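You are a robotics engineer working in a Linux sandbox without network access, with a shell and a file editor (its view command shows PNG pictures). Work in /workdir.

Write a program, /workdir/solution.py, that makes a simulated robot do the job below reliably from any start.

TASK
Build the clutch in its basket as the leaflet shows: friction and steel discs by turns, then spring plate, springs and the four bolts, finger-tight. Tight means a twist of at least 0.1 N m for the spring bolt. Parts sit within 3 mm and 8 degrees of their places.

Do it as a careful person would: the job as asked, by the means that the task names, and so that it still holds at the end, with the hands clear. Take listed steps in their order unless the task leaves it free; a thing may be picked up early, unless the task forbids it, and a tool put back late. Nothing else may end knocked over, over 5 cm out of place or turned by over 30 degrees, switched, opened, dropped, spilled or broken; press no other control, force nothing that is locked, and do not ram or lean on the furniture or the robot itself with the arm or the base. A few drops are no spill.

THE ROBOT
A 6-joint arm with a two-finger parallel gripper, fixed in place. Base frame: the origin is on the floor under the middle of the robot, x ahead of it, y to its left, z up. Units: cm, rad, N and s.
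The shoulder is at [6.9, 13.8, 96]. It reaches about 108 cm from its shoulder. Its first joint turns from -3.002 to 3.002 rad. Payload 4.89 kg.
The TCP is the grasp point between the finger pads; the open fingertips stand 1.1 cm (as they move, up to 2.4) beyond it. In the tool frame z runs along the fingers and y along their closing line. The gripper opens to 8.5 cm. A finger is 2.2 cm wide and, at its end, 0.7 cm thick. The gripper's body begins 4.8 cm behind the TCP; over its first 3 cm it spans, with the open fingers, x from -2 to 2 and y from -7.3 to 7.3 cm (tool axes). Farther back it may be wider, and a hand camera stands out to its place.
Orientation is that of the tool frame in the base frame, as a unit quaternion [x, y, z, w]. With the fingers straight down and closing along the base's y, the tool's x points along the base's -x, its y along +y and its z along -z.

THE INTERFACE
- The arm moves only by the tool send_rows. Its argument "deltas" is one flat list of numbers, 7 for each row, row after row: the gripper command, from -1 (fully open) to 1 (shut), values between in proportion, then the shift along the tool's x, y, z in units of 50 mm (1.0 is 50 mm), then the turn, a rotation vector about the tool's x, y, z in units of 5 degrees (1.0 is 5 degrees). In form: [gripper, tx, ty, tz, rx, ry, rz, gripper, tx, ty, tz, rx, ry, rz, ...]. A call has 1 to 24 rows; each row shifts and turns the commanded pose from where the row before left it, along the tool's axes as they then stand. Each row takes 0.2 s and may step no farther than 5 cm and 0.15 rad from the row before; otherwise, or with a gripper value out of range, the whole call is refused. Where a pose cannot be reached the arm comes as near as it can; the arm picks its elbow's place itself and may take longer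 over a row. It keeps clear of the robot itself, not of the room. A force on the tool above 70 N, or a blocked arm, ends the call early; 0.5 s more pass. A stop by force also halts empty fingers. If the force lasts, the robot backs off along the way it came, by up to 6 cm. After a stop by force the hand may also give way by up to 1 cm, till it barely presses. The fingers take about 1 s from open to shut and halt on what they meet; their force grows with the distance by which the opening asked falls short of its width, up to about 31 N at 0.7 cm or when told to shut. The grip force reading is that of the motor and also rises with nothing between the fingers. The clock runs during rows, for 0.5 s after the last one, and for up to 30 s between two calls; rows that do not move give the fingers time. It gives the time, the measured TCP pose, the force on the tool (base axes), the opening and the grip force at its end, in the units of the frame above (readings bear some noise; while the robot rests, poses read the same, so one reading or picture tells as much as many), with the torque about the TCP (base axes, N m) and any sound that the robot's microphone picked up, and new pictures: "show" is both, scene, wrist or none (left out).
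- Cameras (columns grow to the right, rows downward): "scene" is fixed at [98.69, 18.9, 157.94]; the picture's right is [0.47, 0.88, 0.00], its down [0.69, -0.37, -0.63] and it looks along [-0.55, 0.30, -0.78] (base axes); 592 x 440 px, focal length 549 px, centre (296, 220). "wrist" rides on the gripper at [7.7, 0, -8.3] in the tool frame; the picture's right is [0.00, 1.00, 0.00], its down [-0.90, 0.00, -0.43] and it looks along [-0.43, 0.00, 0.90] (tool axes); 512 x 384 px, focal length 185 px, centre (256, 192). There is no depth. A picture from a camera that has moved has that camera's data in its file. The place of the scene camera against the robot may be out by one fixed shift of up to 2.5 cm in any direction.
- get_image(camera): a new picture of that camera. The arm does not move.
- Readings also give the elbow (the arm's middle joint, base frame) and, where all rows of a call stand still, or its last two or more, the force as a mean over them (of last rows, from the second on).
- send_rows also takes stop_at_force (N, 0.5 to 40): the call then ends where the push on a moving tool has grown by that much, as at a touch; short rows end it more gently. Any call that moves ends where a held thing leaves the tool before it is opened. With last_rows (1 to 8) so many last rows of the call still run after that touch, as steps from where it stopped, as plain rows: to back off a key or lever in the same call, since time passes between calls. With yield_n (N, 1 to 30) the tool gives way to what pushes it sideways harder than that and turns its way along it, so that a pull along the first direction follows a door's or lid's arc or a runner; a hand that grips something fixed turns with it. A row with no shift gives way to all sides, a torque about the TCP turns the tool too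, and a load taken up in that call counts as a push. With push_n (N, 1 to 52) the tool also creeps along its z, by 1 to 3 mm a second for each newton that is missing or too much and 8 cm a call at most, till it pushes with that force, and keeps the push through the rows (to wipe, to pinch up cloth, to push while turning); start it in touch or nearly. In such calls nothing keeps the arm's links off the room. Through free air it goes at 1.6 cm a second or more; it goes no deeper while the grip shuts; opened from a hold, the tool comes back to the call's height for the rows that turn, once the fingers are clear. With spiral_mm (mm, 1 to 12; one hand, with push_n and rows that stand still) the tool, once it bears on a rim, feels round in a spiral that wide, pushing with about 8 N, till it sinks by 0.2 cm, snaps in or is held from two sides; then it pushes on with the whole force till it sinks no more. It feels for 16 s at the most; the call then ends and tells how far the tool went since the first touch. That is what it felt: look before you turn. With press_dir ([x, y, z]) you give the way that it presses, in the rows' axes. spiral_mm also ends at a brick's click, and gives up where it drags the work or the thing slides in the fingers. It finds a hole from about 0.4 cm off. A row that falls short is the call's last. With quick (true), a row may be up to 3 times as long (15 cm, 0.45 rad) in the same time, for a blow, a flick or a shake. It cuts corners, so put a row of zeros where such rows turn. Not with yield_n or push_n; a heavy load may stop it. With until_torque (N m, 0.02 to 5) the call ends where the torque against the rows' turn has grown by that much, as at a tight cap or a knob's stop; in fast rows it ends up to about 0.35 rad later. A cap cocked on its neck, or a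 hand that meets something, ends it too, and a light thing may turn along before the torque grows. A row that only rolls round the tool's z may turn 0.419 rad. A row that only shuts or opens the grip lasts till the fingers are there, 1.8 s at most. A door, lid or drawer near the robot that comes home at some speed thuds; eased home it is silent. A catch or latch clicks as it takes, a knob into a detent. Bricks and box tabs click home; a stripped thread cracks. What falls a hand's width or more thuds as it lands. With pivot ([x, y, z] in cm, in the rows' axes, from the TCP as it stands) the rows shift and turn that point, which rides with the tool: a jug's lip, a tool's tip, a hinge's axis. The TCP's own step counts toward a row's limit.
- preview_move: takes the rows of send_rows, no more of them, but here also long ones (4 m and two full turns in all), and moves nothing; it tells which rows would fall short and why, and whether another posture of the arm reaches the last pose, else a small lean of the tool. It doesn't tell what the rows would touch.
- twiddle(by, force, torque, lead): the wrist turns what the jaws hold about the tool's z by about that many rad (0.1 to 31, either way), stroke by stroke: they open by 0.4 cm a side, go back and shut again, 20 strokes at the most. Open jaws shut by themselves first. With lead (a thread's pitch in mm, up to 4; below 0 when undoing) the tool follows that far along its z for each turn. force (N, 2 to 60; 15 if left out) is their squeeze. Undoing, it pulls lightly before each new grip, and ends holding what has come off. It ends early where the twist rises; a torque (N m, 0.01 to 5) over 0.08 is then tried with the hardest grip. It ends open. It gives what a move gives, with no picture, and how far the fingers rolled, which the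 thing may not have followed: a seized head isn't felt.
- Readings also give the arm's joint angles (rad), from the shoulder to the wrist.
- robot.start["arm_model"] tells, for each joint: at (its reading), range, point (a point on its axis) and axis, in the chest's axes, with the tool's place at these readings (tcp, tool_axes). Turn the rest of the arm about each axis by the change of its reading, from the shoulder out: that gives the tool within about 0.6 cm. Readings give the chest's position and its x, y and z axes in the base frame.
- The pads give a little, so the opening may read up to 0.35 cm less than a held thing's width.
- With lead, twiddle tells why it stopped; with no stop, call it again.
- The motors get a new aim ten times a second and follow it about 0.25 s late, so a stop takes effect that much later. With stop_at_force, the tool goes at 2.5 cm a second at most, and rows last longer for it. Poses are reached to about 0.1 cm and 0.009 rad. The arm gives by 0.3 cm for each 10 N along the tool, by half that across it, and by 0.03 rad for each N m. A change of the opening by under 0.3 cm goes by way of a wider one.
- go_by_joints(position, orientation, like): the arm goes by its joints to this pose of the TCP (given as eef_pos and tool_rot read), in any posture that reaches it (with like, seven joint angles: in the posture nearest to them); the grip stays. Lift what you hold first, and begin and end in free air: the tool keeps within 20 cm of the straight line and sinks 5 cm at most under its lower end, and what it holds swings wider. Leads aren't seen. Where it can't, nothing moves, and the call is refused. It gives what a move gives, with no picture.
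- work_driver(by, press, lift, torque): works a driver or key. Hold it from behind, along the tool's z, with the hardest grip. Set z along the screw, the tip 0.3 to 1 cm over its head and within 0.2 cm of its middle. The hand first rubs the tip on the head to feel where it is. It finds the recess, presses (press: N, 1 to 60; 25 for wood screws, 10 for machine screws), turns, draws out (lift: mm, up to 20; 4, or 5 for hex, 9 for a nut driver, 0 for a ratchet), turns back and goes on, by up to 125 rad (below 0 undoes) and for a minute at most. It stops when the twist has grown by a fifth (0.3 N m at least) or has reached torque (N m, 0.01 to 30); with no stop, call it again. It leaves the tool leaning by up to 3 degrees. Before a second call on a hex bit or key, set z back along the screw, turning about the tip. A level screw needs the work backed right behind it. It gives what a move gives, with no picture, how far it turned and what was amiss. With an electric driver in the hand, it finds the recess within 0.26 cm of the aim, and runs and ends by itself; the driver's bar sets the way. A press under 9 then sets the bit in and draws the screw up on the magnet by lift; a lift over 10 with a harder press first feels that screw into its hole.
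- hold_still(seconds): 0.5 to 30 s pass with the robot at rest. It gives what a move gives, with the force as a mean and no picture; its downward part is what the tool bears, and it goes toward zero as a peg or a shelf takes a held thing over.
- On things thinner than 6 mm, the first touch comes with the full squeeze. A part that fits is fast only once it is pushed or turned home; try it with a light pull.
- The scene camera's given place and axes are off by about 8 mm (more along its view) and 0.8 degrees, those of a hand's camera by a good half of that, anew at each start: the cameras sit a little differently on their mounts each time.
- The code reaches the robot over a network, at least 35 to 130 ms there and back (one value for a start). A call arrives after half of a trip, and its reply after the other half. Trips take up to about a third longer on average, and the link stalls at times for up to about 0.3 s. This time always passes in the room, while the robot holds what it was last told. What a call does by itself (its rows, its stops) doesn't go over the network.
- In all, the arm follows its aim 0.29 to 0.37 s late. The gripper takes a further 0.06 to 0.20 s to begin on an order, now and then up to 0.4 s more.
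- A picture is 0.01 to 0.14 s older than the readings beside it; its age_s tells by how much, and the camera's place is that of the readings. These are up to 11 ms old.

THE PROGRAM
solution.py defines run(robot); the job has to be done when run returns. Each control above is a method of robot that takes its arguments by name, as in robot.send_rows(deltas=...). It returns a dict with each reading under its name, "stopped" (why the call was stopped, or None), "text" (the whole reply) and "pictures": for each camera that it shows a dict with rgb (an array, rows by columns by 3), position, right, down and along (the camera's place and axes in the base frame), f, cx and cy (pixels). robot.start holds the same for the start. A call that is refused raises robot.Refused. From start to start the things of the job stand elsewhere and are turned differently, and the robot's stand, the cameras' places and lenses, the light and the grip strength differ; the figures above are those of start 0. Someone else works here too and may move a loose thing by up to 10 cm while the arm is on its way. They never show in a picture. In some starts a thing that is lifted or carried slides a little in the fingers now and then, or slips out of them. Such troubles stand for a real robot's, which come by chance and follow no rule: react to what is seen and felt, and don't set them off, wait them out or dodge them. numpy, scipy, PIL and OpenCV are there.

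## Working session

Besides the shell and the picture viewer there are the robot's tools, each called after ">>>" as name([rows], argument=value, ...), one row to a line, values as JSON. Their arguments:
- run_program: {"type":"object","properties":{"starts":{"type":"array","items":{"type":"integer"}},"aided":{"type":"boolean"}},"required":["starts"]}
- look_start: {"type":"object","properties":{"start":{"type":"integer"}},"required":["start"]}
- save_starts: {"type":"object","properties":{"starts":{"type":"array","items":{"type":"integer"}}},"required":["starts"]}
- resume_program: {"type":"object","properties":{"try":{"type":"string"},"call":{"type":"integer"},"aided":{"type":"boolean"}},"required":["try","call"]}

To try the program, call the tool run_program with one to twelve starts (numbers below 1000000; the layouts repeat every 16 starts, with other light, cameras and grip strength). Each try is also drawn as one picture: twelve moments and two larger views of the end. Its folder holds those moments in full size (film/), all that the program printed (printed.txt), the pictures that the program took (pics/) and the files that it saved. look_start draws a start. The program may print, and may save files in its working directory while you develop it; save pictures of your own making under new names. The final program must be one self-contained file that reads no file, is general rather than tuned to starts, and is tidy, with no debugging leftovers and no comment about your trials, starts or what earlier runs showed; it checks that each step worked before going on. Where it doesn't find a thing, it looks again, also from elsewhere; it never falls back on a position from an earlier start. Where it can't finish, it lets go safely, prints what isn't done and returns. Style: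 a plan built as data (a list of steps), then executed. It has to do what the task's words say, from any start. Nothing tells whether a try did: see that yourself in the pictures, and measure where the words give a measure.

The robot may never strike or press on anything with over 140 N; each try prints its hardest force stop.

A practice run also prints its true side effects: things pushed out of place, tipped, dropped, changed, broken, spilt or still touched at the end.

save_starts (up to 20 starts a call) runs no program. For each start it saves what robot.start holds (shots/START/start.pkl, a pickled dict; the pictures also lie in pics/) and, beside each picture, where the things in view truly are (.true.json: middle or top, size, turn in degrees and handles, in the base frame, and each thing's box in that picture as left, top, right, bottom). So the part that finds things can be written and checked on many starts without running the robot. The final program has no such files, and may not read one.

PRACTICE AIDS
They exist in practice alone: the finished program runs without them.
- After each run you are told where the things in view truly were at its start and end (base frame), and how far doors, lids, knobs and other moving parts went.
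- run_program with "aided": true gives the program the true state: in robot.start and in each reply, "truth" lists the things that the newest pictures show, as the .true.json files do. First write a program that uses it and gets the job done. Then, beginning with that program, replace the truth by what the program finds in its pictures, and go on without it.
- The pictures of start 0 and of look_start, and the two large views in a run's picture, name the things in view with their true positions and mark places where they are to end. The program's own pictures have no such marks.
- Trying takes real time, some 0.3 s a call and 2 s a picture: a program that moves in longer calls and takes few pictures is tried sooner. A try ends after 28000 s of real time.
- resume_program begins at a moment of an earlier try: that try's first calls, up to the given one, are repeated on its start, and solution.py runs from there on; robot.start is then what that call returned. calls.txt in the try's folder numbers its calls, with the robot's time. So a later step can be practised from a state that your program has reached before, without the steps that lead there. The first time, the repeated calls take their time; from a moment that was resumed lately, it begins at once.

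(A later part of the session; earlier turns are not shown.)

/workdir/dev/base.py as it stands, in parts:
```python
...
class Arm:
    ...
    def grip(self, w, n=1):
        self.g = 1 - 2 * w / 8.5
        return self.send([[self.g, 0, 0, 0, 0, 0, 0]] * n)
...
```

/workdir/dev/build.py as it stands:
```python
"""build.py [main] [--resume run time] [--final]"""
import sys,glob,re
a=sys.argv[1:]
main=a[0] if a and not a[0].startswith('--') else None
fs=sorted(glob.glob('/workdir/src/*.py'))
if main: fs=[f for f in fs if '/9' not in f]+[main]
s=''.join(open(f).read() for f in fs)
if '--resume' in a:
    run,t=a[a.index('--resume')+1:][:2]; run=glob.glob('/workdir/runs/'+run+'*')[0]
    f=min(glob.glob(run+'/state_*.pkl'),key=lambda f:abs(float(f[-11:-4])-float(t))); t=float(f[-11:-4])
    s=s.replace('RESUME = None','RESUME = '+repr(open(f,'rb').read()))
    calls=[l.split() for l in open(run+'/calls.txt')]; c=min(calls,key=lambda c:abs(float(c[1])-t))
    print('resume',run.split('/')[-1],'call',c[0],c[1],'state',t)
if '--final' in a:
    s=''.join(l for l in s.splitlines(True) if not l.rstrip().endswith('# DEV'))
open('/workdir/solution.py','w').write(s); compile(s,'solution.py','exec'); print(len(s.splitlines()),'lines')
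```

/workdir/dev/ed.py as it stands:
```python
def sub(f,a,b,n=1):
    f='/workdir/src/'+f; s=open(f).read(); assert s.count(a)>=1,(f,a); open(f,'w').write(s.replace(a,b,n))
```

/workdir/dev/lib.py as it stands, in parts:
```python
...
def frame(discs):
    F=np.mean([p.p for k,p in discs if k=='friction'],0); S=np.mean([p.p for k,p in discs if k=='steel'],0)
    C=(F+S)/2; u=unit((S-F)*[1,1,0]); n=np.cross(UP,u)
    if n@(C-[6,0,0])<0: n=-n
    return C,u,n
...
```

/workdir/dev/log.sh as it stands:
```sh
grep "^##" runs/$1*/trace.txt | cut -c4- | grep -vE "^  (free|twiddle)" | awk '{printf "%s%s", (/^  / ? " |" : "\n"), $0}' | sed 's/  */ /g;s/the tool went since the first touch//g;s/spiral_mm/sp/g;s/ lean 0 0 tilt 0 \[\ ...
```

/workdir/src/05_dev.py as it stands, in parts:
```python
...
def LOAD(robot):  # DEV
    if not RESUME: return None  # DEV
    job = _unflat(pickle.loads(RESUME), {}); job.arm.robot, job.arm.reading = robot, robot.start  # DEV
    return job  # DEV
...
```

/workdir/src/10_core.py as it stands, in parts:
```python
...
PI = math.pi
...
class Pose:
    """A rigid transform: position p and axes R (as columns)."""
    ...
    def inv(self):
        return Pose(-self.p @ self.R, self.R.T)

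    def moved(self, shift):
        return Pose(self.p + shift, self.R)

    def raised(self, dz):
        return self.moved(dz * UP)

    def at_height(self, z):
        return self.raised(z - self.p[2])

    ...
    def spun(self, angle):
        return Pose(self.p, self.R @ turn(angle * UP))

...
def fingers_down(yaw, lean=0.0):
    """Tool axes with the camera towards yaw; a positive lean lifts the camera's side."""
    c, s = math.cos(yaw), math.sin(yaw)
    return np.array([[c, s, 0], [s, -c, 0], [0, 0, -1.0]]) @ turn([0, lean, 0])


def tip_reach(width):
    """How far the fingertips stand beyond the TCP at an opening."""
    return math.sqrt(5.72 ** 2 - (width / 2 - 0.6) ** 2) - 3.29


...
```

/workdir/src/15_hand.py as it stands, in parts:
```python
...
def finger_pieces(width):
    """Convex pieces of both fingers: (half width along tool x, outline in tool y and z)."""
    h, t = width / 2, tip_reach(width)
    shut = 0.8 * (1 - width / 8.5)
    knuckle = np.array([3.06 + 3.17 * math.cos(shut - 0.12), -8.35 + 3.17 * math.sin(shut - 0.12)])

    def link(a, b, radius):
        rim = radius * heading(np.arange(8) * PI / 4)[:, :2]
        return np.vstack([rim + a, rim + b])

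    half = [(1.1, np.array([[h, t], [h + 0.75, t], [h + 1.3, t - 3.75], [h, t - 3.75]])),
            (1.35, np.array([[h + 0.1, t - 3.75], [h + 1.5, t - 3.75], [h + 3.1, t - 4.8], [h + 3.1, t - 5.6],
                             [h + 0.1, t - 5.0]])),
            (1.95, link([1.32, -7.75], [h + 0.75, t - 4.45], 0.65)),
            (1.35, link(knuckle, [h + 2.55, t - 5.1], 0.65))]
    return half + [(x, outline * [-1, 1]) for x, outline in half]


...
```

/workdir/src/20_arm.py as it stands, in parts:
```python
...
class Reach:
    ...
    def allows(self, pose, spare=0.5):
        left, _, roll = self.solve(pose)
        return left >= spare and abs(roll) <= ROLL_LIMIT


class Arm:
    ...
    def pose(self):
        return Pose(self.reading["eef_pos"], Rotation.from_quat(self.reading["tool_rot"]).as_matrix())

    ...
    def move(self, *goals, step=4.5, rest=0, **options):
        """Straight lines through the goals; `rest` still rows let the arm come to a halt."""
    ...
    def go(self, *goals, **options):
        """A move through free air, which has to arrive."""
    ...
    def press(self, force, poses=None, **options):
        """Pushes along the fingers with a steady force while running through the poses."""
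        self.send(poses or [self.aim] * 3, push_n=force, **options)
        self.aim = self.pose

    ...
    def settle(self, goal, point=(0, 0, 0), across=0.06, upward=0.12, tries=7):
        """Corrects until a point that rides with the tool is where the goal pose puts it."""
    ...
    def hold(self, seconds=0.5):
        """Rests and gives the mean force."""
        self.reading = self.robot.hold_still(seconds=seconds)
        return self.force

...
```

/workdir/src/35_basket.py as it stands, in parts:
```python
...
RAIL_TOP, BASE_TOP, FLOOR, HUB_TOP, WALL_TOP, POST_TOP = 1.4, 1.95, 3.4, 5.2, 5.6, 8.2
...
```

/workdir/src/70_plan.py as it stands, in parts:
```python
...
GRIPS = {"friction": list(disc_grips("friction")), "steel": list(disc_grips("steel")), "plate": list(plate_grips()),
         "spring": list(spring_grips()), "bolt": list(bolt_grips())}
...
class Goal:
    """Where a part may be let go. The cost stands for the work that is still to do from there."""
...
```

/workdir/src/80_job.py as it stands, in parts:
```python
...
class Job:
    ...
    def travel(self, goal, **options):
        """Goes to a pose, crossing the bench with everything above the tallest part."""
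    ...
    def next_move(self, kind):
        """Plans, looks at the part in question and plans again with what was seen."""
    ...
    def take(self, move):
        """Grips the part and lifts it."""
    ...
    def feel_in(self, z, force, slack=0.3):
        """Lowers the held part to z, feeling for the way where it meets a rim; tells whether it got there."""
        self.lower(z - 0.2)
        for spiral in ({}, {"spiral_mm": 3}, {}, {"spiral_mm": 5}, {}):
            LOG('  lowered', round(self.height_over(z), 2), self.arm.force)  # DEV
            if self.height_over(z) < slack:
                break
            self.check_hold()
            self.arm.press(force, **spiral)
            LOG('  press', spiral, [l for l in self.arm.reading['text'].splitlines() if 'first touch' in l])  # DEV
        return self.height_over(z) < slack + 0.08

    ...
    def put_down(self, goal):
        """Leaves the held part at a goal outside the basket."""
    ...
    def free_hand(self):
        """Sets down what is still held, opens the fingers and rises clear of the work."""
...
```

View /tmp/m.png

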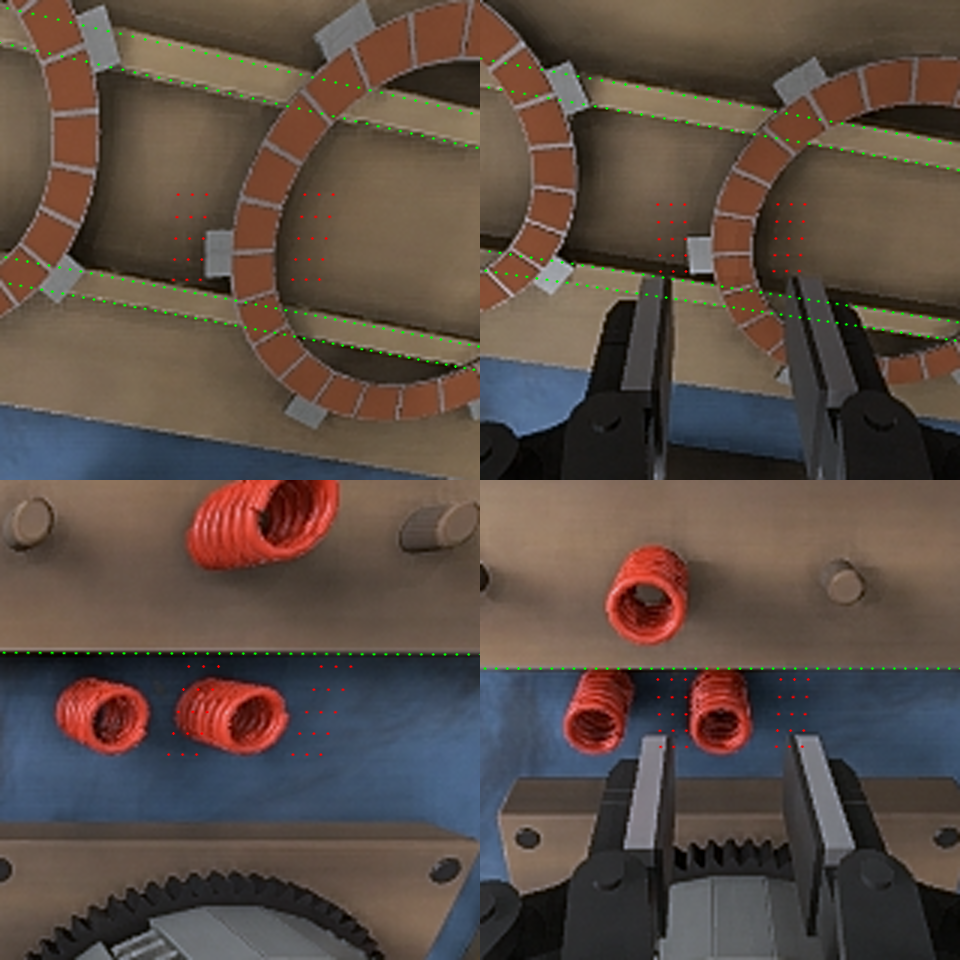

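```bash
cd /workdir && cat > dev/main_gap.py <<'E'
def run(robot):
    job = LOAD(robot); arm, sc = job.arm, job.scene
    H = sc.holders[0]
    arm.opening = 2.0
    for side, x in ((1, -4.7), (-1, -2.3)):
        for yaw in (-PI/2, PI/2 - 0.0):
            if not arm.reach.allows(Pose(H([x, side*6.5, 6]), fingers_down(yaw))): print('no', yaw); continue
            for step in (0.45, 0.12):
                out = []
                for gap in (0.6, 0.45, 0.3, 0.15, 0.0, -0.15):
                    tool = Pose(H([x, side * (5 + 1.1 + gap), 1.9 - 0.6 + tip_reach(2.0)]), fingers_down(yaw))
                    over = tool.raised(3.5 if step > .3 else 1.3)
                    (job.travel if not out and step > .3 else arm.go)(over, rest=2)
                    arm.settle(over, across=0.07, upward=0.3, tries=4)
                    st = arm.move(tool.moved(arm.aim.p - over.p), step=step, stop_at_force=4)
                    out.append((gap, 'HIT' if st else 'ok', (arm.pose.p - tool.p).round(2).tolist()))
                    arm.go(arm.aim.raised(1.5))
                    if st: break
                print(side, round(yaw, 1), step, out)
E
python3 dev/build.py dev/main_gap.py --resume 016_start32 705
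```

```text
resume 016_start32 call 265 709.2 state 709.2
1824 lines
```

>>> resume_program(try="016_start32", call=265)

```text
start 32: the program ran to its end; ended at 979 s after 173 calls; force stops 0; side effects: none; picture: runs/017_start32/film.png
truly, at the start (base frame, cm): friction disc middle [24.8, 49.2, 75.5], turned 0.0 degrees; toothed steel disc middle [62.5, 47.8, 75.5], turned 10.0 degrees; friction disc middle [10.4, 49.1, 75.5], turned 22.0 degrees; toothed steel disc middle [76.8, 48.6, 75.5], turned 24.0 degrees; friction disc middle [24.7, 63.6, 75.5], turned 44.0 degrees; toothed steel disc middle [61.6, 62.1, 75.5], turned 38.0 degrees; friction disc middle [10.3, 63.5, 75.5], turned 66.0 degrees; spring plate middle [72.2, 65.7, 76.4], turned -76.0 degrees; clutch spring middle [28.8, 47.8, 76.9], turned 132.0 degrees; clutch spring middle [43.6, 52.1, 75.2], turned -164.0 degrees; clutch spring middle [45.3, 47.9, 77.1], turned 0.0 degrees; clutch spring middle [47.1, 52.1, 75.2], turned 164.0 degrees; spring bolt middle [36.1, 42.9, 75.8], turned 0.0 degrees; spring bolt middle [33.0, 38.6, 75.1], turned 26.0 degrees; spring bolt middle [45.3, 42.9, 75.8], turned 0.0 degrees; spring bolt middle [49.9, 42.9, 75.8], turned 0.0 degrees
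truly, at the end (base frame, cm): friction disc middle [43.0, 62.9, 79.0], turned -180.0 degrees; spring plate middle [43.0, 63.0, 80.2], turned -91.0 degrees; clutch spring middle [43.6, 52.1, 75.2], turned -164.0 degrees; clutch spring middle [45.3, 48.0, 77.1], turned 0.0 degrees; clutch spring middle [47.1, 52.1, 75.2], turned 164.0 degrees; spring bolt middle [36.1, 43.1, 75.8], turned 0.0 degrees; spring bolt middle [33.0, 38.6, 75.1], turned 26.0 degrees; spring bolt middle [45.3, 43.0, 75.8], turned 0.0 degrees; spring bolt middle [49.9, 43.0, 75.8], turned 0.0 degrees; bolt holder middle [43.0, 45.6, 75.4], turned 0.0 degrees; disc board middle [17.6, 56.3, 74.7], turned 0.0 degrees; disc board middle [69.2, 55.4, 74.7], turned 3.0 degrees
1 -1.6 0.45 [(0.6, 'ok', [0.05, 0.21, -0.17]), (0.45, 'ok', [0.05, 0.03, 0.07]), (0.3, 'ok', [0.01, 0.14, -0.01]), (0.15, 'ok', [-0.0, -0.0, -0.0]), (0.0, 'HIT', [-0.04, 0.07, 0.66])]
1 -1.6 0.12 [(0.6, 'ok', [-0.02, -0.01, 0.01]), (0.45, 'ok', [-0.13, 0.1, 0.03]), (0.3, 'ok', [-0.05, -0.15, -0.04]), (0.15, 'ok', [0.09, 0.13, -0.03]), (0.0, 'HIT', [0.06, 0.06, 0.7])]
1 1.6 0.45 [(0.6, 'ok', [-0.18, 0.09, 0.02]), (0.45, 'ok', [-0.09, -0.12, -0.17]), (0.3, 'ok', [0.25, -0.02, 0.19]), (0.15, 'ok', [0.07, 0.12, 0.13]), (0.0, 'HIT', [-0.03, -0.1, 0.69])]
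1 1.6 0.12 [(0.6, 'ok', [0.22, 0.03, -0.04]), (0.45, 'ok', [0.1, -0.0, -0.06]), (0.3, 'ok', [0.13, 0.08, 0.07]), (0.15, 'ok', [-0.08, -0.06, 0.01]), (0.0, 'HIT', [0.21, -0.03, 0.67])]
-1 -1.6 0.45 [(0.6, 'ok', [0.04, 0.01, -0.0]), (0.45, 'ok', [0.02, 0.02, -0.03]), (0.3, 'ok', [0.02, -0.1, 0.07]), (0.15, 'ok', [0.15, 0.08, -0.04]), (0.0, 'ok', [0.14, 0.01, 0.01]), (-0.15, 'HIT', [-0.13, -0.02, 0.67])]
-1 -1.6 0.12 [(0.6, 'ok', [0.05, 0.05, 0.01]), (0.45, 'ok', [0.05, 0.01, -0.02]), (0.3, 'ok', [-0.02, 0.08, 0.02]), (0.15, 'ok', [0.02, -0.08, -0.01]), (0.0, 'HIT', [0.04, 0.12, 0.67])]
-1 1.6 0.45 [(0.6, 'ok', [-0.0, 0.15, 0.13]), (0.45, 'ok', [0.02, 0.02, -0.02]), (0.3, 'ok', [-0.11, 0.02, -0.13]), (0.15, 'ok', [-0.19, -0.01, 0.06]), (0.0, 'HIT', [0.13, 0.12, 0.67])]
-1 1.6 0.12 [(0.6, 'ok', [-0.0, -0.19, 0.03]), (0.45, 'ok', [-0.03, 0.04, -0.03]), (0.3, 'ok', [-0.0, -0.05, -0.04]), (0.15, 'ok', [0.01, 0.04, -0.07]), (0.0, 'ok', [-0.0, 0.02, 0.03]), (-0.15, 'ok', [-0.08, 0.04, 0.03])]
```

```bash
cd /workdir && cat > dev/main_gap.py <<'E'
def run(robot):
    job = LOAD(robot); arm, sc = job.arm, job.scene
    for dx, dy, op, yaw in ((0, 0, 2.55, -92), (0, 0.2, 2.55, -92), (0, 0.4, 2.55, -90), (0, 0, 2.55, -90), (0, 0, 2.55, 90), (-3.5, 0, 2.55, -92)):
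        arm.opening = op
        tool = Pose([43.82 + dx, 51.97 + dy, 77.59], fingers_down(math.radians(yaw)))
        over = tool.raised(3.74)
        job.travel(over, rest=2)
        arm.settle(over, across=0.07, upward=0.3, tries=4)
        f0 = arm.hold(); t0 = np.array(arm.reading['wrist_torque'])
        st = arm.move(tool.moved(arm.aim.p - over.p), step=0.45, stop_at_force=4)
        out = [dx, dy, yaw, 'HIT' if st else 'ok', (arm.pose.p - tool.p).round(2)]
        if st:
            arm.press(15); f = arm.hold(1.0) - f0; t = np.array(arm.reading['wrist_torque']) - t0
            out += [(arm.pose.p - tool.p).round(2), f.round(1), t.round(3), 'at', np.round([-100 * t[1] / f[2], 100 * t[0] / f[2]], 1)]
        arm.go(arm.aim.raised(3.5))
        print(*out)
E
python3 dev/build.py dev/main_gap.py --resume 016_start32 705
```

```text
resume 016_start32 call 265 709.2 state 709.2
1821 lines
```

>>> resume_program(try="016_start32", call=265)

```text
start 32: the program ran to its end; ended at 772 s after 37 calls; force stops 0; side effects: none; picture: runs/018_start32/film.png
truly, at the start (base frame, cm): friction disc middle [24.8, 49.2, 75.5], turned 0.0 degrees; toothed steel disc middle [62.5, 47.8, 75.5], turned 10.0 degrees; friction disc middle [10.4, 49.1, 75.5], turned 22.0 degrees; toothed steel disc middle [76.8, 48.6, 75.5], turned 24.0 degrees; friction disc middle [24.7, 63.6, 75.5], turned 44.0 degrees; toothed steel disc middle [61.6, 62.1, 75.5], turned 38.0 degrees; friction disc middle [10.3, 63.5, 75.5], turned 66.0 degrees; spring plate middle [72.2, 65.7, 76.4], turned -76.0 degrees; clutch spring middle [28.8, 47.8, 76.9], turned 132.0 degrees; clutch spring middle [43.6, 52.1, 75.2], turned -164.0 degrees; clutch spring middle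 [45.3, 47.9, 77.1], turned 0.0 degrees; clutch spring middle [47.1, 52.1, 75.2], turned 164.0 degrees; spring bolt middle [36.1, 42.9, 75.8], turned 0.0 degrees; spring bolt middle [33.0, 38.6, 75.1], turned 26.0 degrees; spring bolt middle [45.3, 42.9, 75.8], turned 0.0 degrees; spring bolt middle [49.9, 42.9, 75.8], turned 0.0 degrees
truly, at the end (base frame, cm): friction disc middle [43.0, 62.9, 79.0], turned -180.0 degrees; friction disc middle [43.0, 63.0, 78.5], turned -61.0 degrees; friction disc middle [43.0, 63.0, 77.5], turned 120.0 degrees; friction disc middle [43.0, 63.0, 78.0], turned -120.0 degrees; spring plate middle [43.0, 63.0, 80.2], turned -91.0 degrees; clutch spring middle [24.6, 61.3, 75.8], turned 135.0 degrees; clutch spring middle [43.7, 52.1, 75.2], turned -165.0 degrees; clutch spring middle [45.3, 47.9, 77.1], turned 0.0 degrees; clutch spring middle [47.4, 52.2, 75.2], turned 163.0 degrees; spring bolt middle [36.1, 42.9, 75.8], turned 0.0 degrees; spring bolt middle [33.0, 38.6, 75.1], turned 26.0 degrees; spring bolt middle [45.3, 42.9, 75.8], turned 0.0 degrees; spring bolt middle [49.9, 42.9, 75.8], turned 0.0 degrees; bolt holder middle [43.0, 45.5, 75.4], turned 0.0 degrees; disc board middle [17.6, 56.3, 74.7], turned 0.0 degrees; disc board middle [69.2, 55.4, 74.7], turned 3.0 degrees
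0 0 -92 HIT [0.1  0.09 0.67] [0.12 0.17 0.63] [-0.8 -4.3 16. ] [-0.08 -0.35 -0.04] at [ 2.2 -0.5]
0 0.2 -92 ok [-0.02  0.   -0.04]
0 0.4 -90 ok [ 0.14 -0.3  -0.16]
0 0 -90 ok [-0.13  0.17 -0.01]
0 0 90 ok [-0.15  0.23 -0.06]
-3.5 0 -92 ok [-0.08  0.17  0.06]
```

```bash
cd /workdir && cat > dev/main_gap.py <<'E'
def run(robot):
    job = LOAD(robot); arm, sc = job.arm, job.scene
    arm.opening = 1.0; first = True
    for side, x, y, yaw in ((-1, -7.5, 0.0, -PI/2), ):
        for t in (1.8, 1.6, 1.5, 1.4, 1.3, 1.2, 1.1, 1.0, 0.9, 0.8, 0.7, 0.6):
            tool = Pose(sc.frame([x + side * (0.5 + t), -5.5, 0.2 + tip_reach(1.0)]), fingers_down(yaw))
            over = tool.raised(2.2)
            (job.travel if first else arm.go)(over, rest=2); first = False
            e = arm.settle(over, across=0.04, upward=0.3, tries=6)
            st = arm.move(tool.moved(arm.aim.p - over.p), step=0.12, stop_at_force=2.5)
            q = sc.frame.inv()(arm.pose.p)
            print(t, 'HIT' if st else 'ok', 'thick', round(-q[0] - 7.5 - arm.width / 2, 2), 'tip below top', round(BASE_TOP - q[2] + tip_reach(1.0), 2), arm.force, arm.width)
            arm.go(arm.aim.at_height(over.p[2]))
    arm.go(arm.aim.raised(8), rest=2, show='both')
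E
python3 dev/build.py dev/main_gap.py --resume 016_start32 705
```

```text
resume 016_start32 call 265 709.2 state 709.2
1819 lines
```

>>> resume_program(try="016_start32", call=265)

```text
start 32: the program ran to its end; ended at 811 s after 71 calls; force stops 0; side effects: none; picture: runs/019_start32/film.png
truly, at the start (base frame, cm): friction disc middle [24.8, 49.2, 75.5], turned 0.0 degrees; toothed steel disc middle [62.5, 47.8, 75.5], turned 10.0 degrees; friction disc middle [10.4, 49.1, 75.5], turned 22.0 degrees; toothed steel disc middle [76.8, 48.6, 75.5], turned 24.0 degrees; friction disc middle [24.7, 63.6, 75.5], turned 44.0 degrees; toothed steel disc middle [61.6, 62.1, 75.5], turned 38.0 degrees; friction disc middle [10.3, 63.5, 75.5], turned 66.0 degrees; spring plate middle [72.2, 65.7, 76.4], turned -76.0 degrees; clutch spring middle [28.8, 47.8, 76.9], turned 132.0 degrees; clutch spring middle [43.6, 52.1, 75.2], turned -164.0 degrees; clutch spring middle [45.3, 47.9, 77.1], turned 0.0 degrees; clutch spring middle [47.1, 52.1, 75.2], turned 164.0 degrees; spring bolt middle [36.1, 42.9, 75.8], turned 0.0 degrees; spring bolt middle [33.0, 38.6, 75.1], turned 26.0 degrees; spring bolt middle [45.3, 42.9, 75.8], turned 0.0 degrees; spring bolt middle [49.9, 42.9, 75.8], turned 0.0 degrees
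truly, at the end (base frame, cm): friction disc middle [43.0, 62.9, 79.0], turned -180.0 degrees; friction disc middle [43.0, 63.0, 78.5], turned -61.0 degrees; friction disc middle [43.0, 63.0, 78.0], turned -120.0 degrees; spring plate middle [43.0, 63.0, 80.2], turned -91.0 degrees; clutch spring middle [24.6, 61.3, 75.8], turned 135.0 degrees; clutch spring middle [43.6, 52.1, 75.2], turned -164.0 degrees; clutch spring middle [45.3, 47.9, 77.1], turned 0.0 degrees; clutch spring middle [47.1, 52.1, 75.2], turned 164.0 degrees; spring bolt middle [36.1, 42.9, 75.8], turned 0.0 degrees; spring bolt middle [33.0, 38.6, 75.1], turned 26.0 degrees; spring bolt middle [45.3, 42.9, 75.8], turned 0.0 degrees; spring bolt middle [49.9, 42.9, 75.8], turned 0.0 degrees; bolt holder middle [43.0, 45.5, 75.4], turned 0.0 degrees; disc board middle [17.6, 56.3, 74.7], turned 0.0 degrees; clutch leaflet middle [49.1, 87.7, 87.3], turned -11.0 degrees; disc board middle [69.2, 55.4, 74.7], turned 3.0 degrees
1.8 HIT thick 1.69 tip below top 1.85 [-0.2  0.5  0.6] 1.0
1.6 ok thick 1.62 tip below top 1.77 [ 0.3 -0.3 -0.1] 1.0
1.5 HIT thick 1.54 tip below top 0.96 [-0.4  1.  -0.3] 1.0
1.4 HIT thick 1.5 tip below top 0.85 [ 0.4 -0.1 -0.2] 1.0
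1.3 HIT thick 1.31 tip below top 0.48 [ 0.1 -0.2  0.5] 1.0
1.2 HIT thick 1.19 tip below top 0.47 [-0.4  0.1  0. ] 1.0
1.1 HIT thick 1.21 tip below top 0.46 [ 0.3 -0.8 -0.3] 1.0
1.0 HIT thick 0.98 tip below top 0.44 [ 1.1 -0.1  1. ] 1.0
0.9 HIT thick 0.89 tip below top 0.03 [-0.1  0.6 -0.5] 1.0
0.8 HIT thick 0.84 tip below top -0.05 [-0.3  0.3 -0.2] 0.95
0.7 HIT thick 0.64 tip below top -0.12 [0.2 0.3 0.2] 1.0
0.6 HIT thick 0.53 tip below top -0.13 [-0.3  0.2  0.1] 1.0
```

```bash
cd /workdir && f() { grep "^##" runs/$1*/trace.txt | cut -c4- | grep -vE "^  (free)" | awk -v a=$2 -v b=$3 '/^plan|^search/{t=$2} t>=a && t<=b {printf "%s%s", (/^  / ? " |" : "\n"), $0}' | sed 's/  */ /g;s/the tool went since the first touch//g;s/spiral_mm/sp/g;s/ lean 0 0 tilt 0 \[\]//;s/the twist at the wrist rose to the torque asked for/TQ/g;s/ None//g;s/twiddle/tw/g' | cut -c1-${4:-600}; }; declare -f f > dev/f.sh; f 016_start32 1100 1260; echo; echo 39; f 016_start39 900 2100 | grep -v "^search"
```

```text
search 1105.0 {'friction': 0, 'steel': 0, 'plate': 0, 'spring': 1, 'bolt': 4}
plan 1105.0 spring [-18. -8.3 1.9] basket 0.1 w 1.65 | refit spring [ 0. -0.02 -0. ] tilt 0 0.0 share 0.72 0.88
plan 1133.4 spring [-18. -8.3 1.9] basket 0.1 w 1.65 | took [ 0.01 -0.17 0.03] 1.69 | in hand [ 0.04 0.02 -0.02] [-0. 0. -0.] 0.79 1.69 | lowered -0.04 [0.9 0.4 1.3] | looks 1.0 36
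plan 1156.6 bolt [ 2.3 -20.1 1.9] basket 0.1 w 1.33 | refit bolt [-0. -0.02 -0.01] tilt 0 0.0 share 0.85 1.0
plan 1165.0 bolt [ 2.3 -20.1 1.9] basket 0.2 w 1.33 | took [0.03 0.02 0.01] 1.39 | in hand [-0.7 0. -0.94] [-0. 1.8 -0. ] 0.5 1.39 | lowered -0.11 [0.3 0. 0.5] | tw 1199.0 [44.94, 64.28, 86.16] 3.316 2 the grip shut on nothing | tight False 0.29
trouble: the bolt does not screw home | looks 0.0 36
search 1234.0 {'friction': 0, 'steel': 0, 'plate': 0, 'spring': 0, 'bolt': 4}
trouble: no bolt can be taken | looks 0.0 36

39

plan 924.4 bolt [-3.9 -0.5 6.7] rest 22.5 w 1.9 lean 5 51 tilt 54 [] | took [-0.05 0.04 0.03] 1.85 | in hand [ 0.23 0. -0.03] [-0. 0. 0.] 0.47 1.85
plan 950.2 bolt [ -2.6 -24.4 1.2] basket 0.0 w 1.33 | refit bolt [-0.01 -0.01 0. ] tilt 0 0.0 share 0.9 1.09
plan 960.9 bolt [ -2.6 -24.4 1.2] basket 0.0 w 1.33 | took [ 0.09 -0.02 0.02] 1.3 | in hand [-0.4 -0. -0.68] [0. 0.4 0. ] 0.63 1.3 | lowered 0.02 [-0.3 0.2 -0.1] | tw 1007.3 [36.23, 79.38, 85.92] 6.283 3 the grip shut on nothing | tight False 0.23
trouble: the bolt does not screw home | looks 0.0 36
plan 1041.8 bolt [ -7. -25.7 1.2] basket 0.0 w 1.33 | refit bolt [ 0.01 -0.03 -0. ] tilt 0 0.0 share 0.89 1.08
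plan 1079.8 bolt [ -7. -25.7 1.2] basket 0.0 w 1.33 | took [-0.02 0.02 -0.02] 1.35 | in hand [-0. -0. -0.1] [0. 0. 0.] 0.51 1.35 | lowered -0.1 [ 1. -0.1 -0.2] | tw 1160.1 [36.18, 79.81, 85.44] 18.85 7 | tw 1220.2 [36.16, 79.82, 85.27] 15.708 6 | tw 1261.0 [36.18, 79.85, 85.26] 3.56 5 TQ | tight True 0.19 | looks 1.0 36
plan 1263.7 bolt [-7.3 9.3 1. ] rest 31.1 w 1.9 lean 5 10 tilt 115 [] | refit bolt [-0.01 -0.09 0. ] tilt 110 110.0 share 0.75 0.9
plan 1290.2 bolt [-7.3 9.2 1. ] rest 31.3 w 1.9 lean 5 10 tilt 115 []
trouble: the fingers met something above the bolt
plan 1303.1 bolt [-7.3 9.2 1. ] rest 31.3 w 1.9 lean 5 10 tilt 115 [] | refit bolt [ 0.01 0. -0.01] tilt 110 110.0 share 0.79 0.92
plan 1323.4 bolt [-7.3 9.2 1. ] rest 31.3 w 1.9 lean 5 10 tilt 115 []
trouble: the fingers met something above the bolt | looks 0.0 36
plan 1358.5 bolt [-20.3 -4.7 1.3] basket 0.0 w 1.33 | refit bolt [0.23 0.03 0.13] tilt 0 60.2 share 0.74 0.95
plan 1370.8 bolt [-20.1 -4.7 1.4] hole 13.2 w 1.9 lean 45 15 tilt 0 [] | took [-0.04 -0.02 0.01] 1.89 | in hand [ 0.15 -0. -0.08] [0. 0. 0.] 0.66 1.89 | lowered -0.15 [ 0.5 -0.6 -0.3]
plan 1402.6 bolt [ -7. -20. 1.9] basket 0.2 w 1.33 | refit bolt [-0.01 -0.02 0. ] tilt 0 0.0 share 0.82 1.03
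plan 1410.9 bolt [ -7. -20. 1.9] basket 0.1 w 1.33 | took [-0.02 -0.03 -0.01] 1.35 | in hand [ 0.02 -0. -0.02] [ 0. -0. 0.] 0.5 1.35 | lowered -0.16 [-0.3 0.4 0.4] | tw 1487.6 [36.12, 76.12, 85.3] 18.85 7 | tw 1547.5 [36.16, 76.16, 85.01] 15.708 6 | tw 1574.3 [36.16, 76.19, 84.99] 2.461 3 it turns too hard, or the strokes slip, at about 0.17 N m | tight False -0.01
trouble: the bolt does not screw home | looks 1.0 36 | tw 1608.9 [36.17, 76.17, 85.08] 1.082 3 TQ | tight True 0.09
plan 1638.8 bolt [-7.4 9.2 1. ] rest 31.4 w 1.9 lean 5 10 tilt 115 [] | refit bolt [ 0.03 -0.03 0. ] tilt 110 110.0 share 0.78 0.97
plan 1660.1 bolt [-7.3 9.2 1. ] rest 31.3 w 1.9 lean 5 10 tilt 115 []
trouble: the fingers met something above the bolt
plan 1672.4 bolt [-7.3 9.2 1. ] rest 31.3 w 1.9 lean 5 10 tilt 115 [] | refit bolt [-0.01 -0.02 0. ] tilt 110 110.0 share 0.77 0.94
plan 1681.5 bolt [-7.3 9.2 1. ] rest 31.4 w 1.9 lean 5 10 tilt 115 []
trouble: the fingers met something above the bolt | looks 0.0 36
plan 1716.2 bolt [-7.4 9.1 1.3] rest 31.8 w 1.9 lean 15 5 tilt 115 [] | refit bolt [ 0.02 0.14 -0.29] tilt 135 110.0 share 0.77 0.93
plan 1730.0 bolt [-7.3 9.2 1. ] rest 31.3 w 1.9 lean 5 10 tilt 115 [] | took [ 0.13 -0.13 0.07] 1.87 | in hand [ 0.14 0. -0.15] [-0. 0. 0.] 0.35 1.87
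plan 1758.7 bolt [-20.2 -4.7 1.6] rest 22.4 w 1.9 lean 5 51 tilt 54 [] | refit bolt [ 0.04 -0.06 0. ] tilt 110 110.0 share 0.63 0.94
plan 1776.0 bolt [-20.1 -4.7 1.6] rest 22.4 w 1.9 lean 5 51 tilt 54 [] | took [-0.03 -0.02 -0.07] 1.81 | in hand [ 0.29 0. -0.04] [-0. 0. 0.] 0.52 1.81
plan 1807.3 bolt [-20.1 -4.6 1.4] hole 13.2 w 1.9 lean 45 15 tilt 0 [] | refit bolt [ 0.15 -0.07 -0.01] tilt 60 60.2 share 0.62 0.83
plan 1823.6 bolt [-19.9 -4.7 1.4] basket 3.9 w 1.33 lean 60 0 tilt 0 [] | took [0.02 0.12 0.05] 1.36 | in hand [ 0.16 -0. -0.04] [ 0. 0. -0.] 0.44 1.36 | lowered 0.02 [0. 0. 0.6] | tw 1916.2 [39.86, 76.19, 85.45] 18.85 7 | tw 1976.6 [39.84, 76.18, 85.25] 15.708 6 | tw 2035.9 [39.88, 76.13, 85.2] 4.171 8 TQ | tight True 0.22 | looks 1.0 36
```

```bash
cd /workdir && . dev/f.sh; echo 40; f 016_start40 1330 1560 420| grep -v "| refit[^|]*$"; echo 33; f 016_start33 120 260 300 | grep -v "| refit[^|]*$";  echo 42; grep -B6 "trouble: the arm was stopped: fell" runs/016_start42/trace.txt | cut -c1-150; for r in 35 40 42; do echo $r; grep -B9 "trouble: .*left the tool" runs/016_start$r/trace.txt | grep -E "took|send.*left|plan" | cut -c1-110; done; echo; cat runs/01[456]*/trace.txt | grep "in hand" | tr -d '[]' | awk '($10>0.68 && ($4^2+$5^2+$6^2>0.11 || $7^2+$8^2+$9^2>12))'
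```

```text
40

search 1435.8 {'friction': 0, 'steel': 0, 'plate': 0, 'spring': 0, 'bolt': 1}
plan 1448.0 bolt [ 8.5 -21.4 1.9] basket 0.2 w 1.33 | took [-0.02 0.02 0. ] 1.36 | in hand [-1.14 0. -2.28] [-0. -1.3 -0. ] 0.6 1.36 | lowered -0.25 [0. 0.7 0.2] | tw 1484.0 [39.9, 60.05, 87.45] 3.316 2 the grip shut on nothing | tight False 0.16
trouble: the bolt does not screw home | looks 0.0 36
search 1519.2 {'friction': 0, 'steel': 0, 'plate': 0, 'spring': 0, 'bolt': 1}
trouble: no bolt can be taken | looks 0.0 36
search 1559.2 {'friction': 0, 'steel': 0, 'plate': 0, 'spring': 0, 'bolt': 1}
trouble: no bolt can be taken | looks 0.0 36
33

plan 127.1 friction [-20.4 -17.3 1.7] basket 0.7 w 1.22 | took [0.03 0.04 0.01] 1.24 | in hand [-0.01 0.08 0.28] [ 2.2 -0.5 0.9] 0.87 1.24
trouble: the friction sits askew in the fingers | looks 0.0 36
search 181.0 {'friction': 3, 'steel': 2, 'plate': 1, 'spring': 4, 'bolt': 4}
plan 217.7 friction [-20.4 -2.8 1.7] basket 0.7 w 1.22 | took [-0.07 -0.03 0.08] 1.21 | in hand [0. 0.09 0.28] [ 1.9 -0.6 0.2] 0.84 1.21
trouble: the friction sits askew in the fingers | looks 0.0 36
42
send 482.5 [48.03 64.3  79.32] [48.07, 64.34, 79.45] [-0.1, 0.7, -0.8] 0.0 1.67  
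send 485.7 [62.7  62.97 81.6 ] [62.75, 63.3, 81.74] [-0.7, 0.1, 0.0] 0.0 1.67  
resync [-0.26 -0.05 -0.24] [ 0.003 -0.    -0.007]
picture 58 485.7
##   in hand [ 0.01  0.04 -0.04] [ 0.   6.9 -0. ] 0.93 1.67
send 487.0 [62.67 63.25 78.59] [62.6, 63.03, 80.72] [0.1, -0.1, 0.0] 0.0 1.67  
## trouble: the arm was stopped: fell short
35
##   took [0.08 0.07 0.24] 1.95
send 76.4 [71.72 39.22 85.68] [66.45, 45.76, 86.82] [-0.7, 1.0, -0.1] 1.35 1.36 stopped in row 9: the held thi
## plan 306.3 friction [-33.   -2.8   1.7] basket 0.7 w 1.22 lean 0 0 tilt 0 []
##   took [-0.05  0.    0.04] 1.27
send 317.3 [75.5  39.98 86.81] [59.22, 47.67, 86.99] [-0.7, 0.9, 0.6] 0.62 0.62 stopped in row 14: the held th
40
## plan 200.5 friction [-32.5   0.2   1.7] basket 0.7 w 1.22 lean 0 0 tilt 0 []
##   took [0.03 0.09 0.03] 1.23
send 209.2 [36.6  67.3  86.79] [5.96, 58.8, 82.33] [0.4, -1.0, 0.3] 0.62 0.51 stopped in row 3: the held thing
## plan 343.2 friction [-33.  -14.2   1.7] basket 0.3 w 1.95 lean 0 0 tilt 0 []
##   took [-0.06  0.01  0.05] 1.95
send 352.7 [ 5.86 53.7  79.49] [5.89, 53.75, 79.59] [0.1, -0.1, -0.2] 1.35 1.34 stopped in row 3: the held thi
42
##   took [ 0.06 -0.06 -0.08] 1.24
send 230.7 [41.49 76.79 86.71] [14.52, 65.74, 86.71] [0.3, 0.2, 0.5] 0.62 0.54 stopped in row 8: the held thin

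##   in hand -0.15  0.01 -0.07 0.5 5.  0.  0.83 1.58
##   in hand  0.09 -0.02 -0.06 0.4 6.5 0.  0.85 1.65
##   in hand -0.06 -0.08 -0.14  -0.5 -10.3   0.  0.95 1.67
##   in hand -0.25  0.04 -0.36 0. 0. 0. 0.74 1.68
##   in hand 0.31 0.05 0.14   0.1 -12.8  -0.  0.7 1.91
##   in hand  0.19 -0.2  -0.14  0.1 -1.8 -3.1 0.92 1.91
##   in hand  0.03 -0.08 -0.14 -0.2 -2.9 -4.6 0.85 1.43
##   in hand  0.1  -0.05  0.14 0.5 3.8 0.4 0.87 1.98
##   in hand -0.24  0.01 -0.32  0.  10.4  0.  0.91 1.69
##   in hand -0.04 -0.14 -0.05   0.  -12.5  -0.  0.88 1.72
##   in hand  0.05  0.08 -0.36 -0.2 -0.  -1.6 0.89 2.19
##   in hand  0.02 -0.16  0.19  -0.  -13.3  -0.  0.88 1.68
##   in hand  0.01  0.04 -0.04  0.   6.9 -0.  0.93 1.67
##   in hand -0.28 -0.    0.03 -0.  11.3  0.  0.95 1.68
```

```bash
cd /workdir && python3 - <<'E'
exec(open('dev/ed.py').read())
sub('15_hand.py','''    half = [(1.1, np.array([[h, t], [h + 0.75, t], [h + 1.3, t - 3.75], [h, t - 3.75]])),
            (1.35, np.array([[h + 0.1, t - 3.75], [h + 1.5, t - 3.75], [h + 3.1, t - 4.8], [h + 3.1, t - 5.6],
                             [h + 0.1, t - 5.0]])),
''','''    half = [(1.1, [h, t] + np.array([[0, 0], [0.75, 0], [0.75, -3.75], [0, -3.75]])),
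            (0.85, [h, t] + np.array([[0.7, -0.58], [1.3, -0.58], [1.45, -1.0], [1.9, -3.75], [0.7, -3.75]])),
            (1.35, [h, t] + np.array([[0.1, -3.75], [1.9, -3.75], [3.1, -4.8], [3.1, -5.6], [0.1, -5.0]])),
''')
E
cat > dev/main_slip.py <<'E'
def run(robot):
    job = LOAD(robot); arm, sc = job.arm, job.scene
    for k in range(14):
        squeeze = (0.6, 8.5)[k % 2]
        for g in GRIPS['friction']: g.squeeze = squeeze
        try:
            move = job.next_move('friction'); job.take(move); home = move.start
            a = arm.aim.at_height(sc.z + 13)
            for j in range(2):
                arm.go(a); arm.go(a.moved([12, -4, 0]).spun(0.9 if arm.reach.allows(a.spun(0.9)) else -0.9))
            job.put_down(Goal(home, 0, 'rest'))
            print(k, squeeze, 'ok', move.grip.width, arm.reading['time'])
        except Trouble as t:
            print(k, squeeze, move.grip.width, str(t)[:70], arm.reading['time']); job.free_hand()
E
python3 dev/build.py dev/main_slip.py --resume 016_start40 335
```

```text
resume 016_start40 call 128 336.8 state 336.8
1819 lines
```

>>> resume_program(try="016_start40", call=128)

```text
start 40: the program crashed; ended at 327 s after 1 calls; force stops 0; side effects: none; picture: runs/020_start40/film.png
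truly, at the start (base frame, cm): friction disc middle [19.5, 48.3, 75.5], turned -2.0 degrees; toothed steel disc middle [58.1, 48.6, 75.5], turned 8.0 degrees; friction disc middle [5.1, 48.7, 75.5], turned 20.0 degrees; toothed steel disc middle [72.5, 48.7, 75.5], turned 22.0 degrees; friction disc middle [19.9, 62.7, 75.5], turned 42.0 degrees; toothed steel disc middle [57.9, 63.0, 75.5], turned 36.0 degrees; friction disc middle [5.5, 63.1, 75.5], turned 64.0 degrees; spring plate middle [75.1, 65.3, 76.4], turned -91.0 degrees; clutch spring middle [24.6, 53.3, 75.8], turned 24.0 degrees; clutch spring middle [33.3, 56.8, 77.2], turned -145.0 degrees; clutch spring middle [40.3, 53.9, 74.8], turned 179.0 degrees; clutch spring middle [51.6, 56.2, 75.8], turned -96.0 degrees; spring bolt middle [32.7, 41.8, 75.8], turned -1.0 degrees; spring bolt middle [37.3, 41.7, 75.8], turned -1.0 degrees; spring bolt middle [41.9, 41.6, 75.8], turned -1.0 degrees; spring bolt middle [46.5, 41.5, 75.8], turned -1.0 degrees
truly, at the end (base frame, cm): friction disc middle [38.0, 63.0, 78.0], turned 0.0 degrees; toothed steel disc middle [38.0, 63.0, 78.3], turned 92.0 degrees; friction disc middle [5.1, 48.7, 75.5], turned 20.0 degrees; toothed steel disc middle [72.5, 48.7, 75.5], turned 22.0 degrees; friction disc middle [5.6, 63.3, 75.5], turned 62.0 degrees; spring plate middle [75.1, 65.3, 76.4], turned -91.0 degrees; clutch spring middle [24.6, 53.3, 75.8], turned 24.0 degrees; clutch spring middle [33.3, 56.8, 77.2], turned -145.0 degrees; clutch spring middle [40.3, 53.9, 74.8], turned 179.0 degrees; clutch spring middle [51.6, 56.2, 75.8], turned -96.0 degrees; spring bolt middle [32.7, 41.8, 75.8], turned -1.0 degrees; spring bolt middle [37.3, 41.7, 75.8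], turned -1.0 degrees; spring bolt middle [41.9, 41.6, 75.8], turned -1.0 degrees; spring bolt middle [46.5, 41.5, 75.8], turned -1.0 degrees; disc board middle [65.2, 55.9, 74.7], turned 1.0 degrees; clutch leaflet middle [35.6, 86.2, 87.3], turned -11.0 degrees
Traceback (most recent call last):
  File "solution.py", line 1812, in run
    move = job.next_move('friction'); job.take(move); home = move.start
  File "solution.py", line 1658, in next_move
    self.inspect(move)
    ~~~~~~~~~~~~^^^^^^
  File "solution.py", line 1615, in inspect
    views = [self.look_at(part.pose.p, yaw + angle, aside) for angle, aside in sights]
             ~~~~~~~~~~~~^^^^^^^^^^^^^^^^^^^^^^^^^^^^^^^^^
  File "solution.py", line 1590, in look_at
    return self.look(goal)
           ~~~~~~~~~^^^^^^
  File "solution.py", line 1580, in look
    self.travel(goal, rest=2, show="wrist")
    ~~~~~~~~~~~^^^^^^^^^^^^^^^^^^^^^^^^^^^^
  File "solution.py", line 1577, in travel
    arm.go(*arm.route(goal, self.scene.z + SAFE_HEIGHT + hanging), **options)
    ~~~~~~^^^^^^^^^^^^^^^^^^^^^^^^^^^^^^^^^^^^^^^^^^^^^^^^^^^^^^^^^^^^^^^^^^^
  File "solution.py", line 403, in go
    raise Trouble("the arm was stopped: " + stopped)
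<run_path>.Trouble: the arm was stopped: fell short

During handling of the above exception, another exception occurred:

Traceback (most recent call last):
  File "solution.py", line 1819, in run
    print(k, squeeze, move.grip.width, str(t)[:70], arm.reading['time']); job.free_hand()
                      ^^^^
UnboundLocalError: cannot access local variable 'move' where it is not associated with a value
```

```bash
cd /workdir && grep -E "took|in hand" runs/020*/trace.txt | cut -c5- | paste - - | cut -c1-120
```

```text
(no output)
```

```bash
cd /workdir && sed -i 's/print(k, squeeze, move.grip.width, str(t)/print(k, squeeze, str(t)/' dev/main_slip.py && python3 dev/build.py dev/main_slip.py --resume 016_start40 192
```

```text
resume 016_start40 call 75 193.9 state 193.9
1819 lines
```

>>> resume_program(try="016_start40", call=75)

```text
start 40: the program ran to its end; ended at 755 s after 241 calls; force stops 0; side effects: none; picture: runs/021_start40/film.png
truly, at the start (base frame, cm): friction disc middle [19.5, 48.3, 75.5], turned -2.0 degrees; toothed steel disc middle [58.1, 48.6, 75.5], turned 8.0 degrees; friction disc middle [5.1, 48.7, 75.5], turned 20.0 degrees; toothed steel disc middle [72.5, 48.7, 75.5], turned 22.0 degrees; friction disc middle [19.9, 62.7, 75.5], turned 42.0 degrees; toothed steel disc middle [57.9, 63.0, 75.5], turned 36.0 degrees; friction disc middle [5.5, 63.1, 75.5], turned 64.0 degrees; spring plate middle [75.1, 65.3, 76.4], turned -91.0 degrees; clutch spring middle [24.6, 53.3, 75.8], turned 24.0 degrees; clutch spring middle [33.3, 56.8, 77.2], turned -145.0 degrees; clutch spring middle [40.3, 53.9, 74.8], turned 179.0 degrees; clutch spring middle [51.6, 56.2, 75.8], turned -96.0 degrees; spring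 bolt middle [32.7, 41.8, 75.8], turned -1.0 degrees; spring bolt middle [37.3, 41.7, 75.8], turned -1.0 degrees; spring bolt middle [41.9, 41.6, 75.8], turned -1.0 degrees; spring bolt middle [46.5, 41.5, 75.8], turned -1.0 degrees
truly, at the end (base frame, cm): friction disc middle [38.0, 63.0, 78.0], turned 0.0 degrees; toothed steel disc middle [38.0, 63.0, 78.3], turned 92.0 degrees; friction disc middle [5.1, 48.7, 75.5], turned 20.0 degrees; toothed steel disc middle [72.5, 48.7, 75.5], turned 22.0 degrees; friction disc middle [8.4, 63.7, 75.5], turned 84.0 degrees; spring plate middle [75.1, 65.3, 76.4], turned -91.0 degrees; clutch spring middle [24.6, 53.3, 75.8], turned 24.0 degrees; clutch spring middle [33.3, 56.8, 77.2], turned -145.0 degrees; clutch spring middle [40.3, 53.9, 74.8], turned 179.0 degrees; clutch spring middle [51.6, 56.2, 75.8], turned -96.0 degrees; spring bolt middle [32.7, 41.8, 75.8], turned -1.0 degrees; spring bolt middle [37.3, 41.7, 75.8], turned -1.0 degrees; spring bolt middle [41.9, 41.6, 75.8], turned -1.0 degrees; spring bolt middle [46.5, 41.5, 75.8], turned -1.0 degrees; disc board middle [12.5, 55.7, 74.7], turned -2.0 degrees; clutch leaflet middle [35.8, 86.0, 87.3], turned -11.0 degrees
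0 0.6 the arm was stopped: stopped in row 3: the held thing left the tool; t 210.4
1 8.5 ok 1.22 295.7
2 0.6 ok 1.22 326.8
3 8.5 the arm was stopped: stopped in row 2: the held thing left the tool; t 340.4
4 0.6 the arm was stopped: stopped in row 12: the held thing left the tool;  423.8
5 8.5 ok 1.95 505.6
6 0.6 ok 1.95 534.7
7 8.5 ok 1.95 563.1
8 0.6 ok 1.95 595.0
9 8.5 ok 1.95 626.8
10 0.6 ok 1.95 656.7
11 8.5 ok 1.95 687.2
12 0.6 ok 1.95 718.3
13 8.5 ok 1.95 754.8
```

```bash
cd /workdir && grep -E "took|in hand|trouble" runs/021*/trace.txt | cut -c5- | tr '\n' ' ' | sed 's/took/\ntook/g' | tr -s ' ' | cut -c1-120
```

```text
 
took [0. 0.06 0. ] 1.23 
took [ 0.03 -0.06 0. ] 1.23 in hand [-0.19 -0.07 -0.01] [-0.2 0.7 -0.8] 0.94 1.23 
took [-0.01 -0.08 -0.09] 1.24 in hand [-0.16 -0.12 -0.07] [-0. 0.3 -0.4] 1.0 1.24 
took [ 0.01 -0.08 -0.06] 1.24 
took [0.03 0.04 0.07] 1.24 
took [ 0. 0.04 -0.05] 1.95 in hand [ 0.11 0.11 -0.16] [ 0.2 -1.9 0.3] 0.95 1.92 
took [ 0.02 -0.02 -0.03] 1.97 in hand [ 0.12 0.02 -0.03] [ 0.4 0.7 -0.6] 1.0 1.97 
took [-0.1 0.02 -0.06] 1.95 in hand [ 0.12 0.09 -0.06] [ 0.2 0.5 -1.1] 0.97 1.95 
took [0.01 0.01 0.01] 1.95 in hand [ 0.12 0.04 -0.05] [ 0.4 0.6 -0.5] 1.0 1.95 
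took [ 0.01 -0.05 0.01] 1.96 in hand [ 0.11 0.1 -0.12] [ 0.4 -1.6 -0.3] 0.97 1.96 
took [0.08 0.12 0.03] 1.96 in hand [ 0.14 0.1 -0.06] [ 0.5 0.6 -1.3] 0.97 1.96 
took [-0.02 0.02 0.01] 1.96 in hand [ 0.12 0.13 -0.14] [-0.1 -1.2 -0.3] 0.97 1.93 
took [ 0.01 0.03 -0.03] 1.96 in hand [0.12 0.06 0. ] [2.1 1.4 1. ] 0.6 1.96 
took [ 0.12 -0.04 0.07] 1.97 in hand [ 0.15 -0.02 -0.05] [ 0.2 0.5 -0.5] 0.88 1.97 
```

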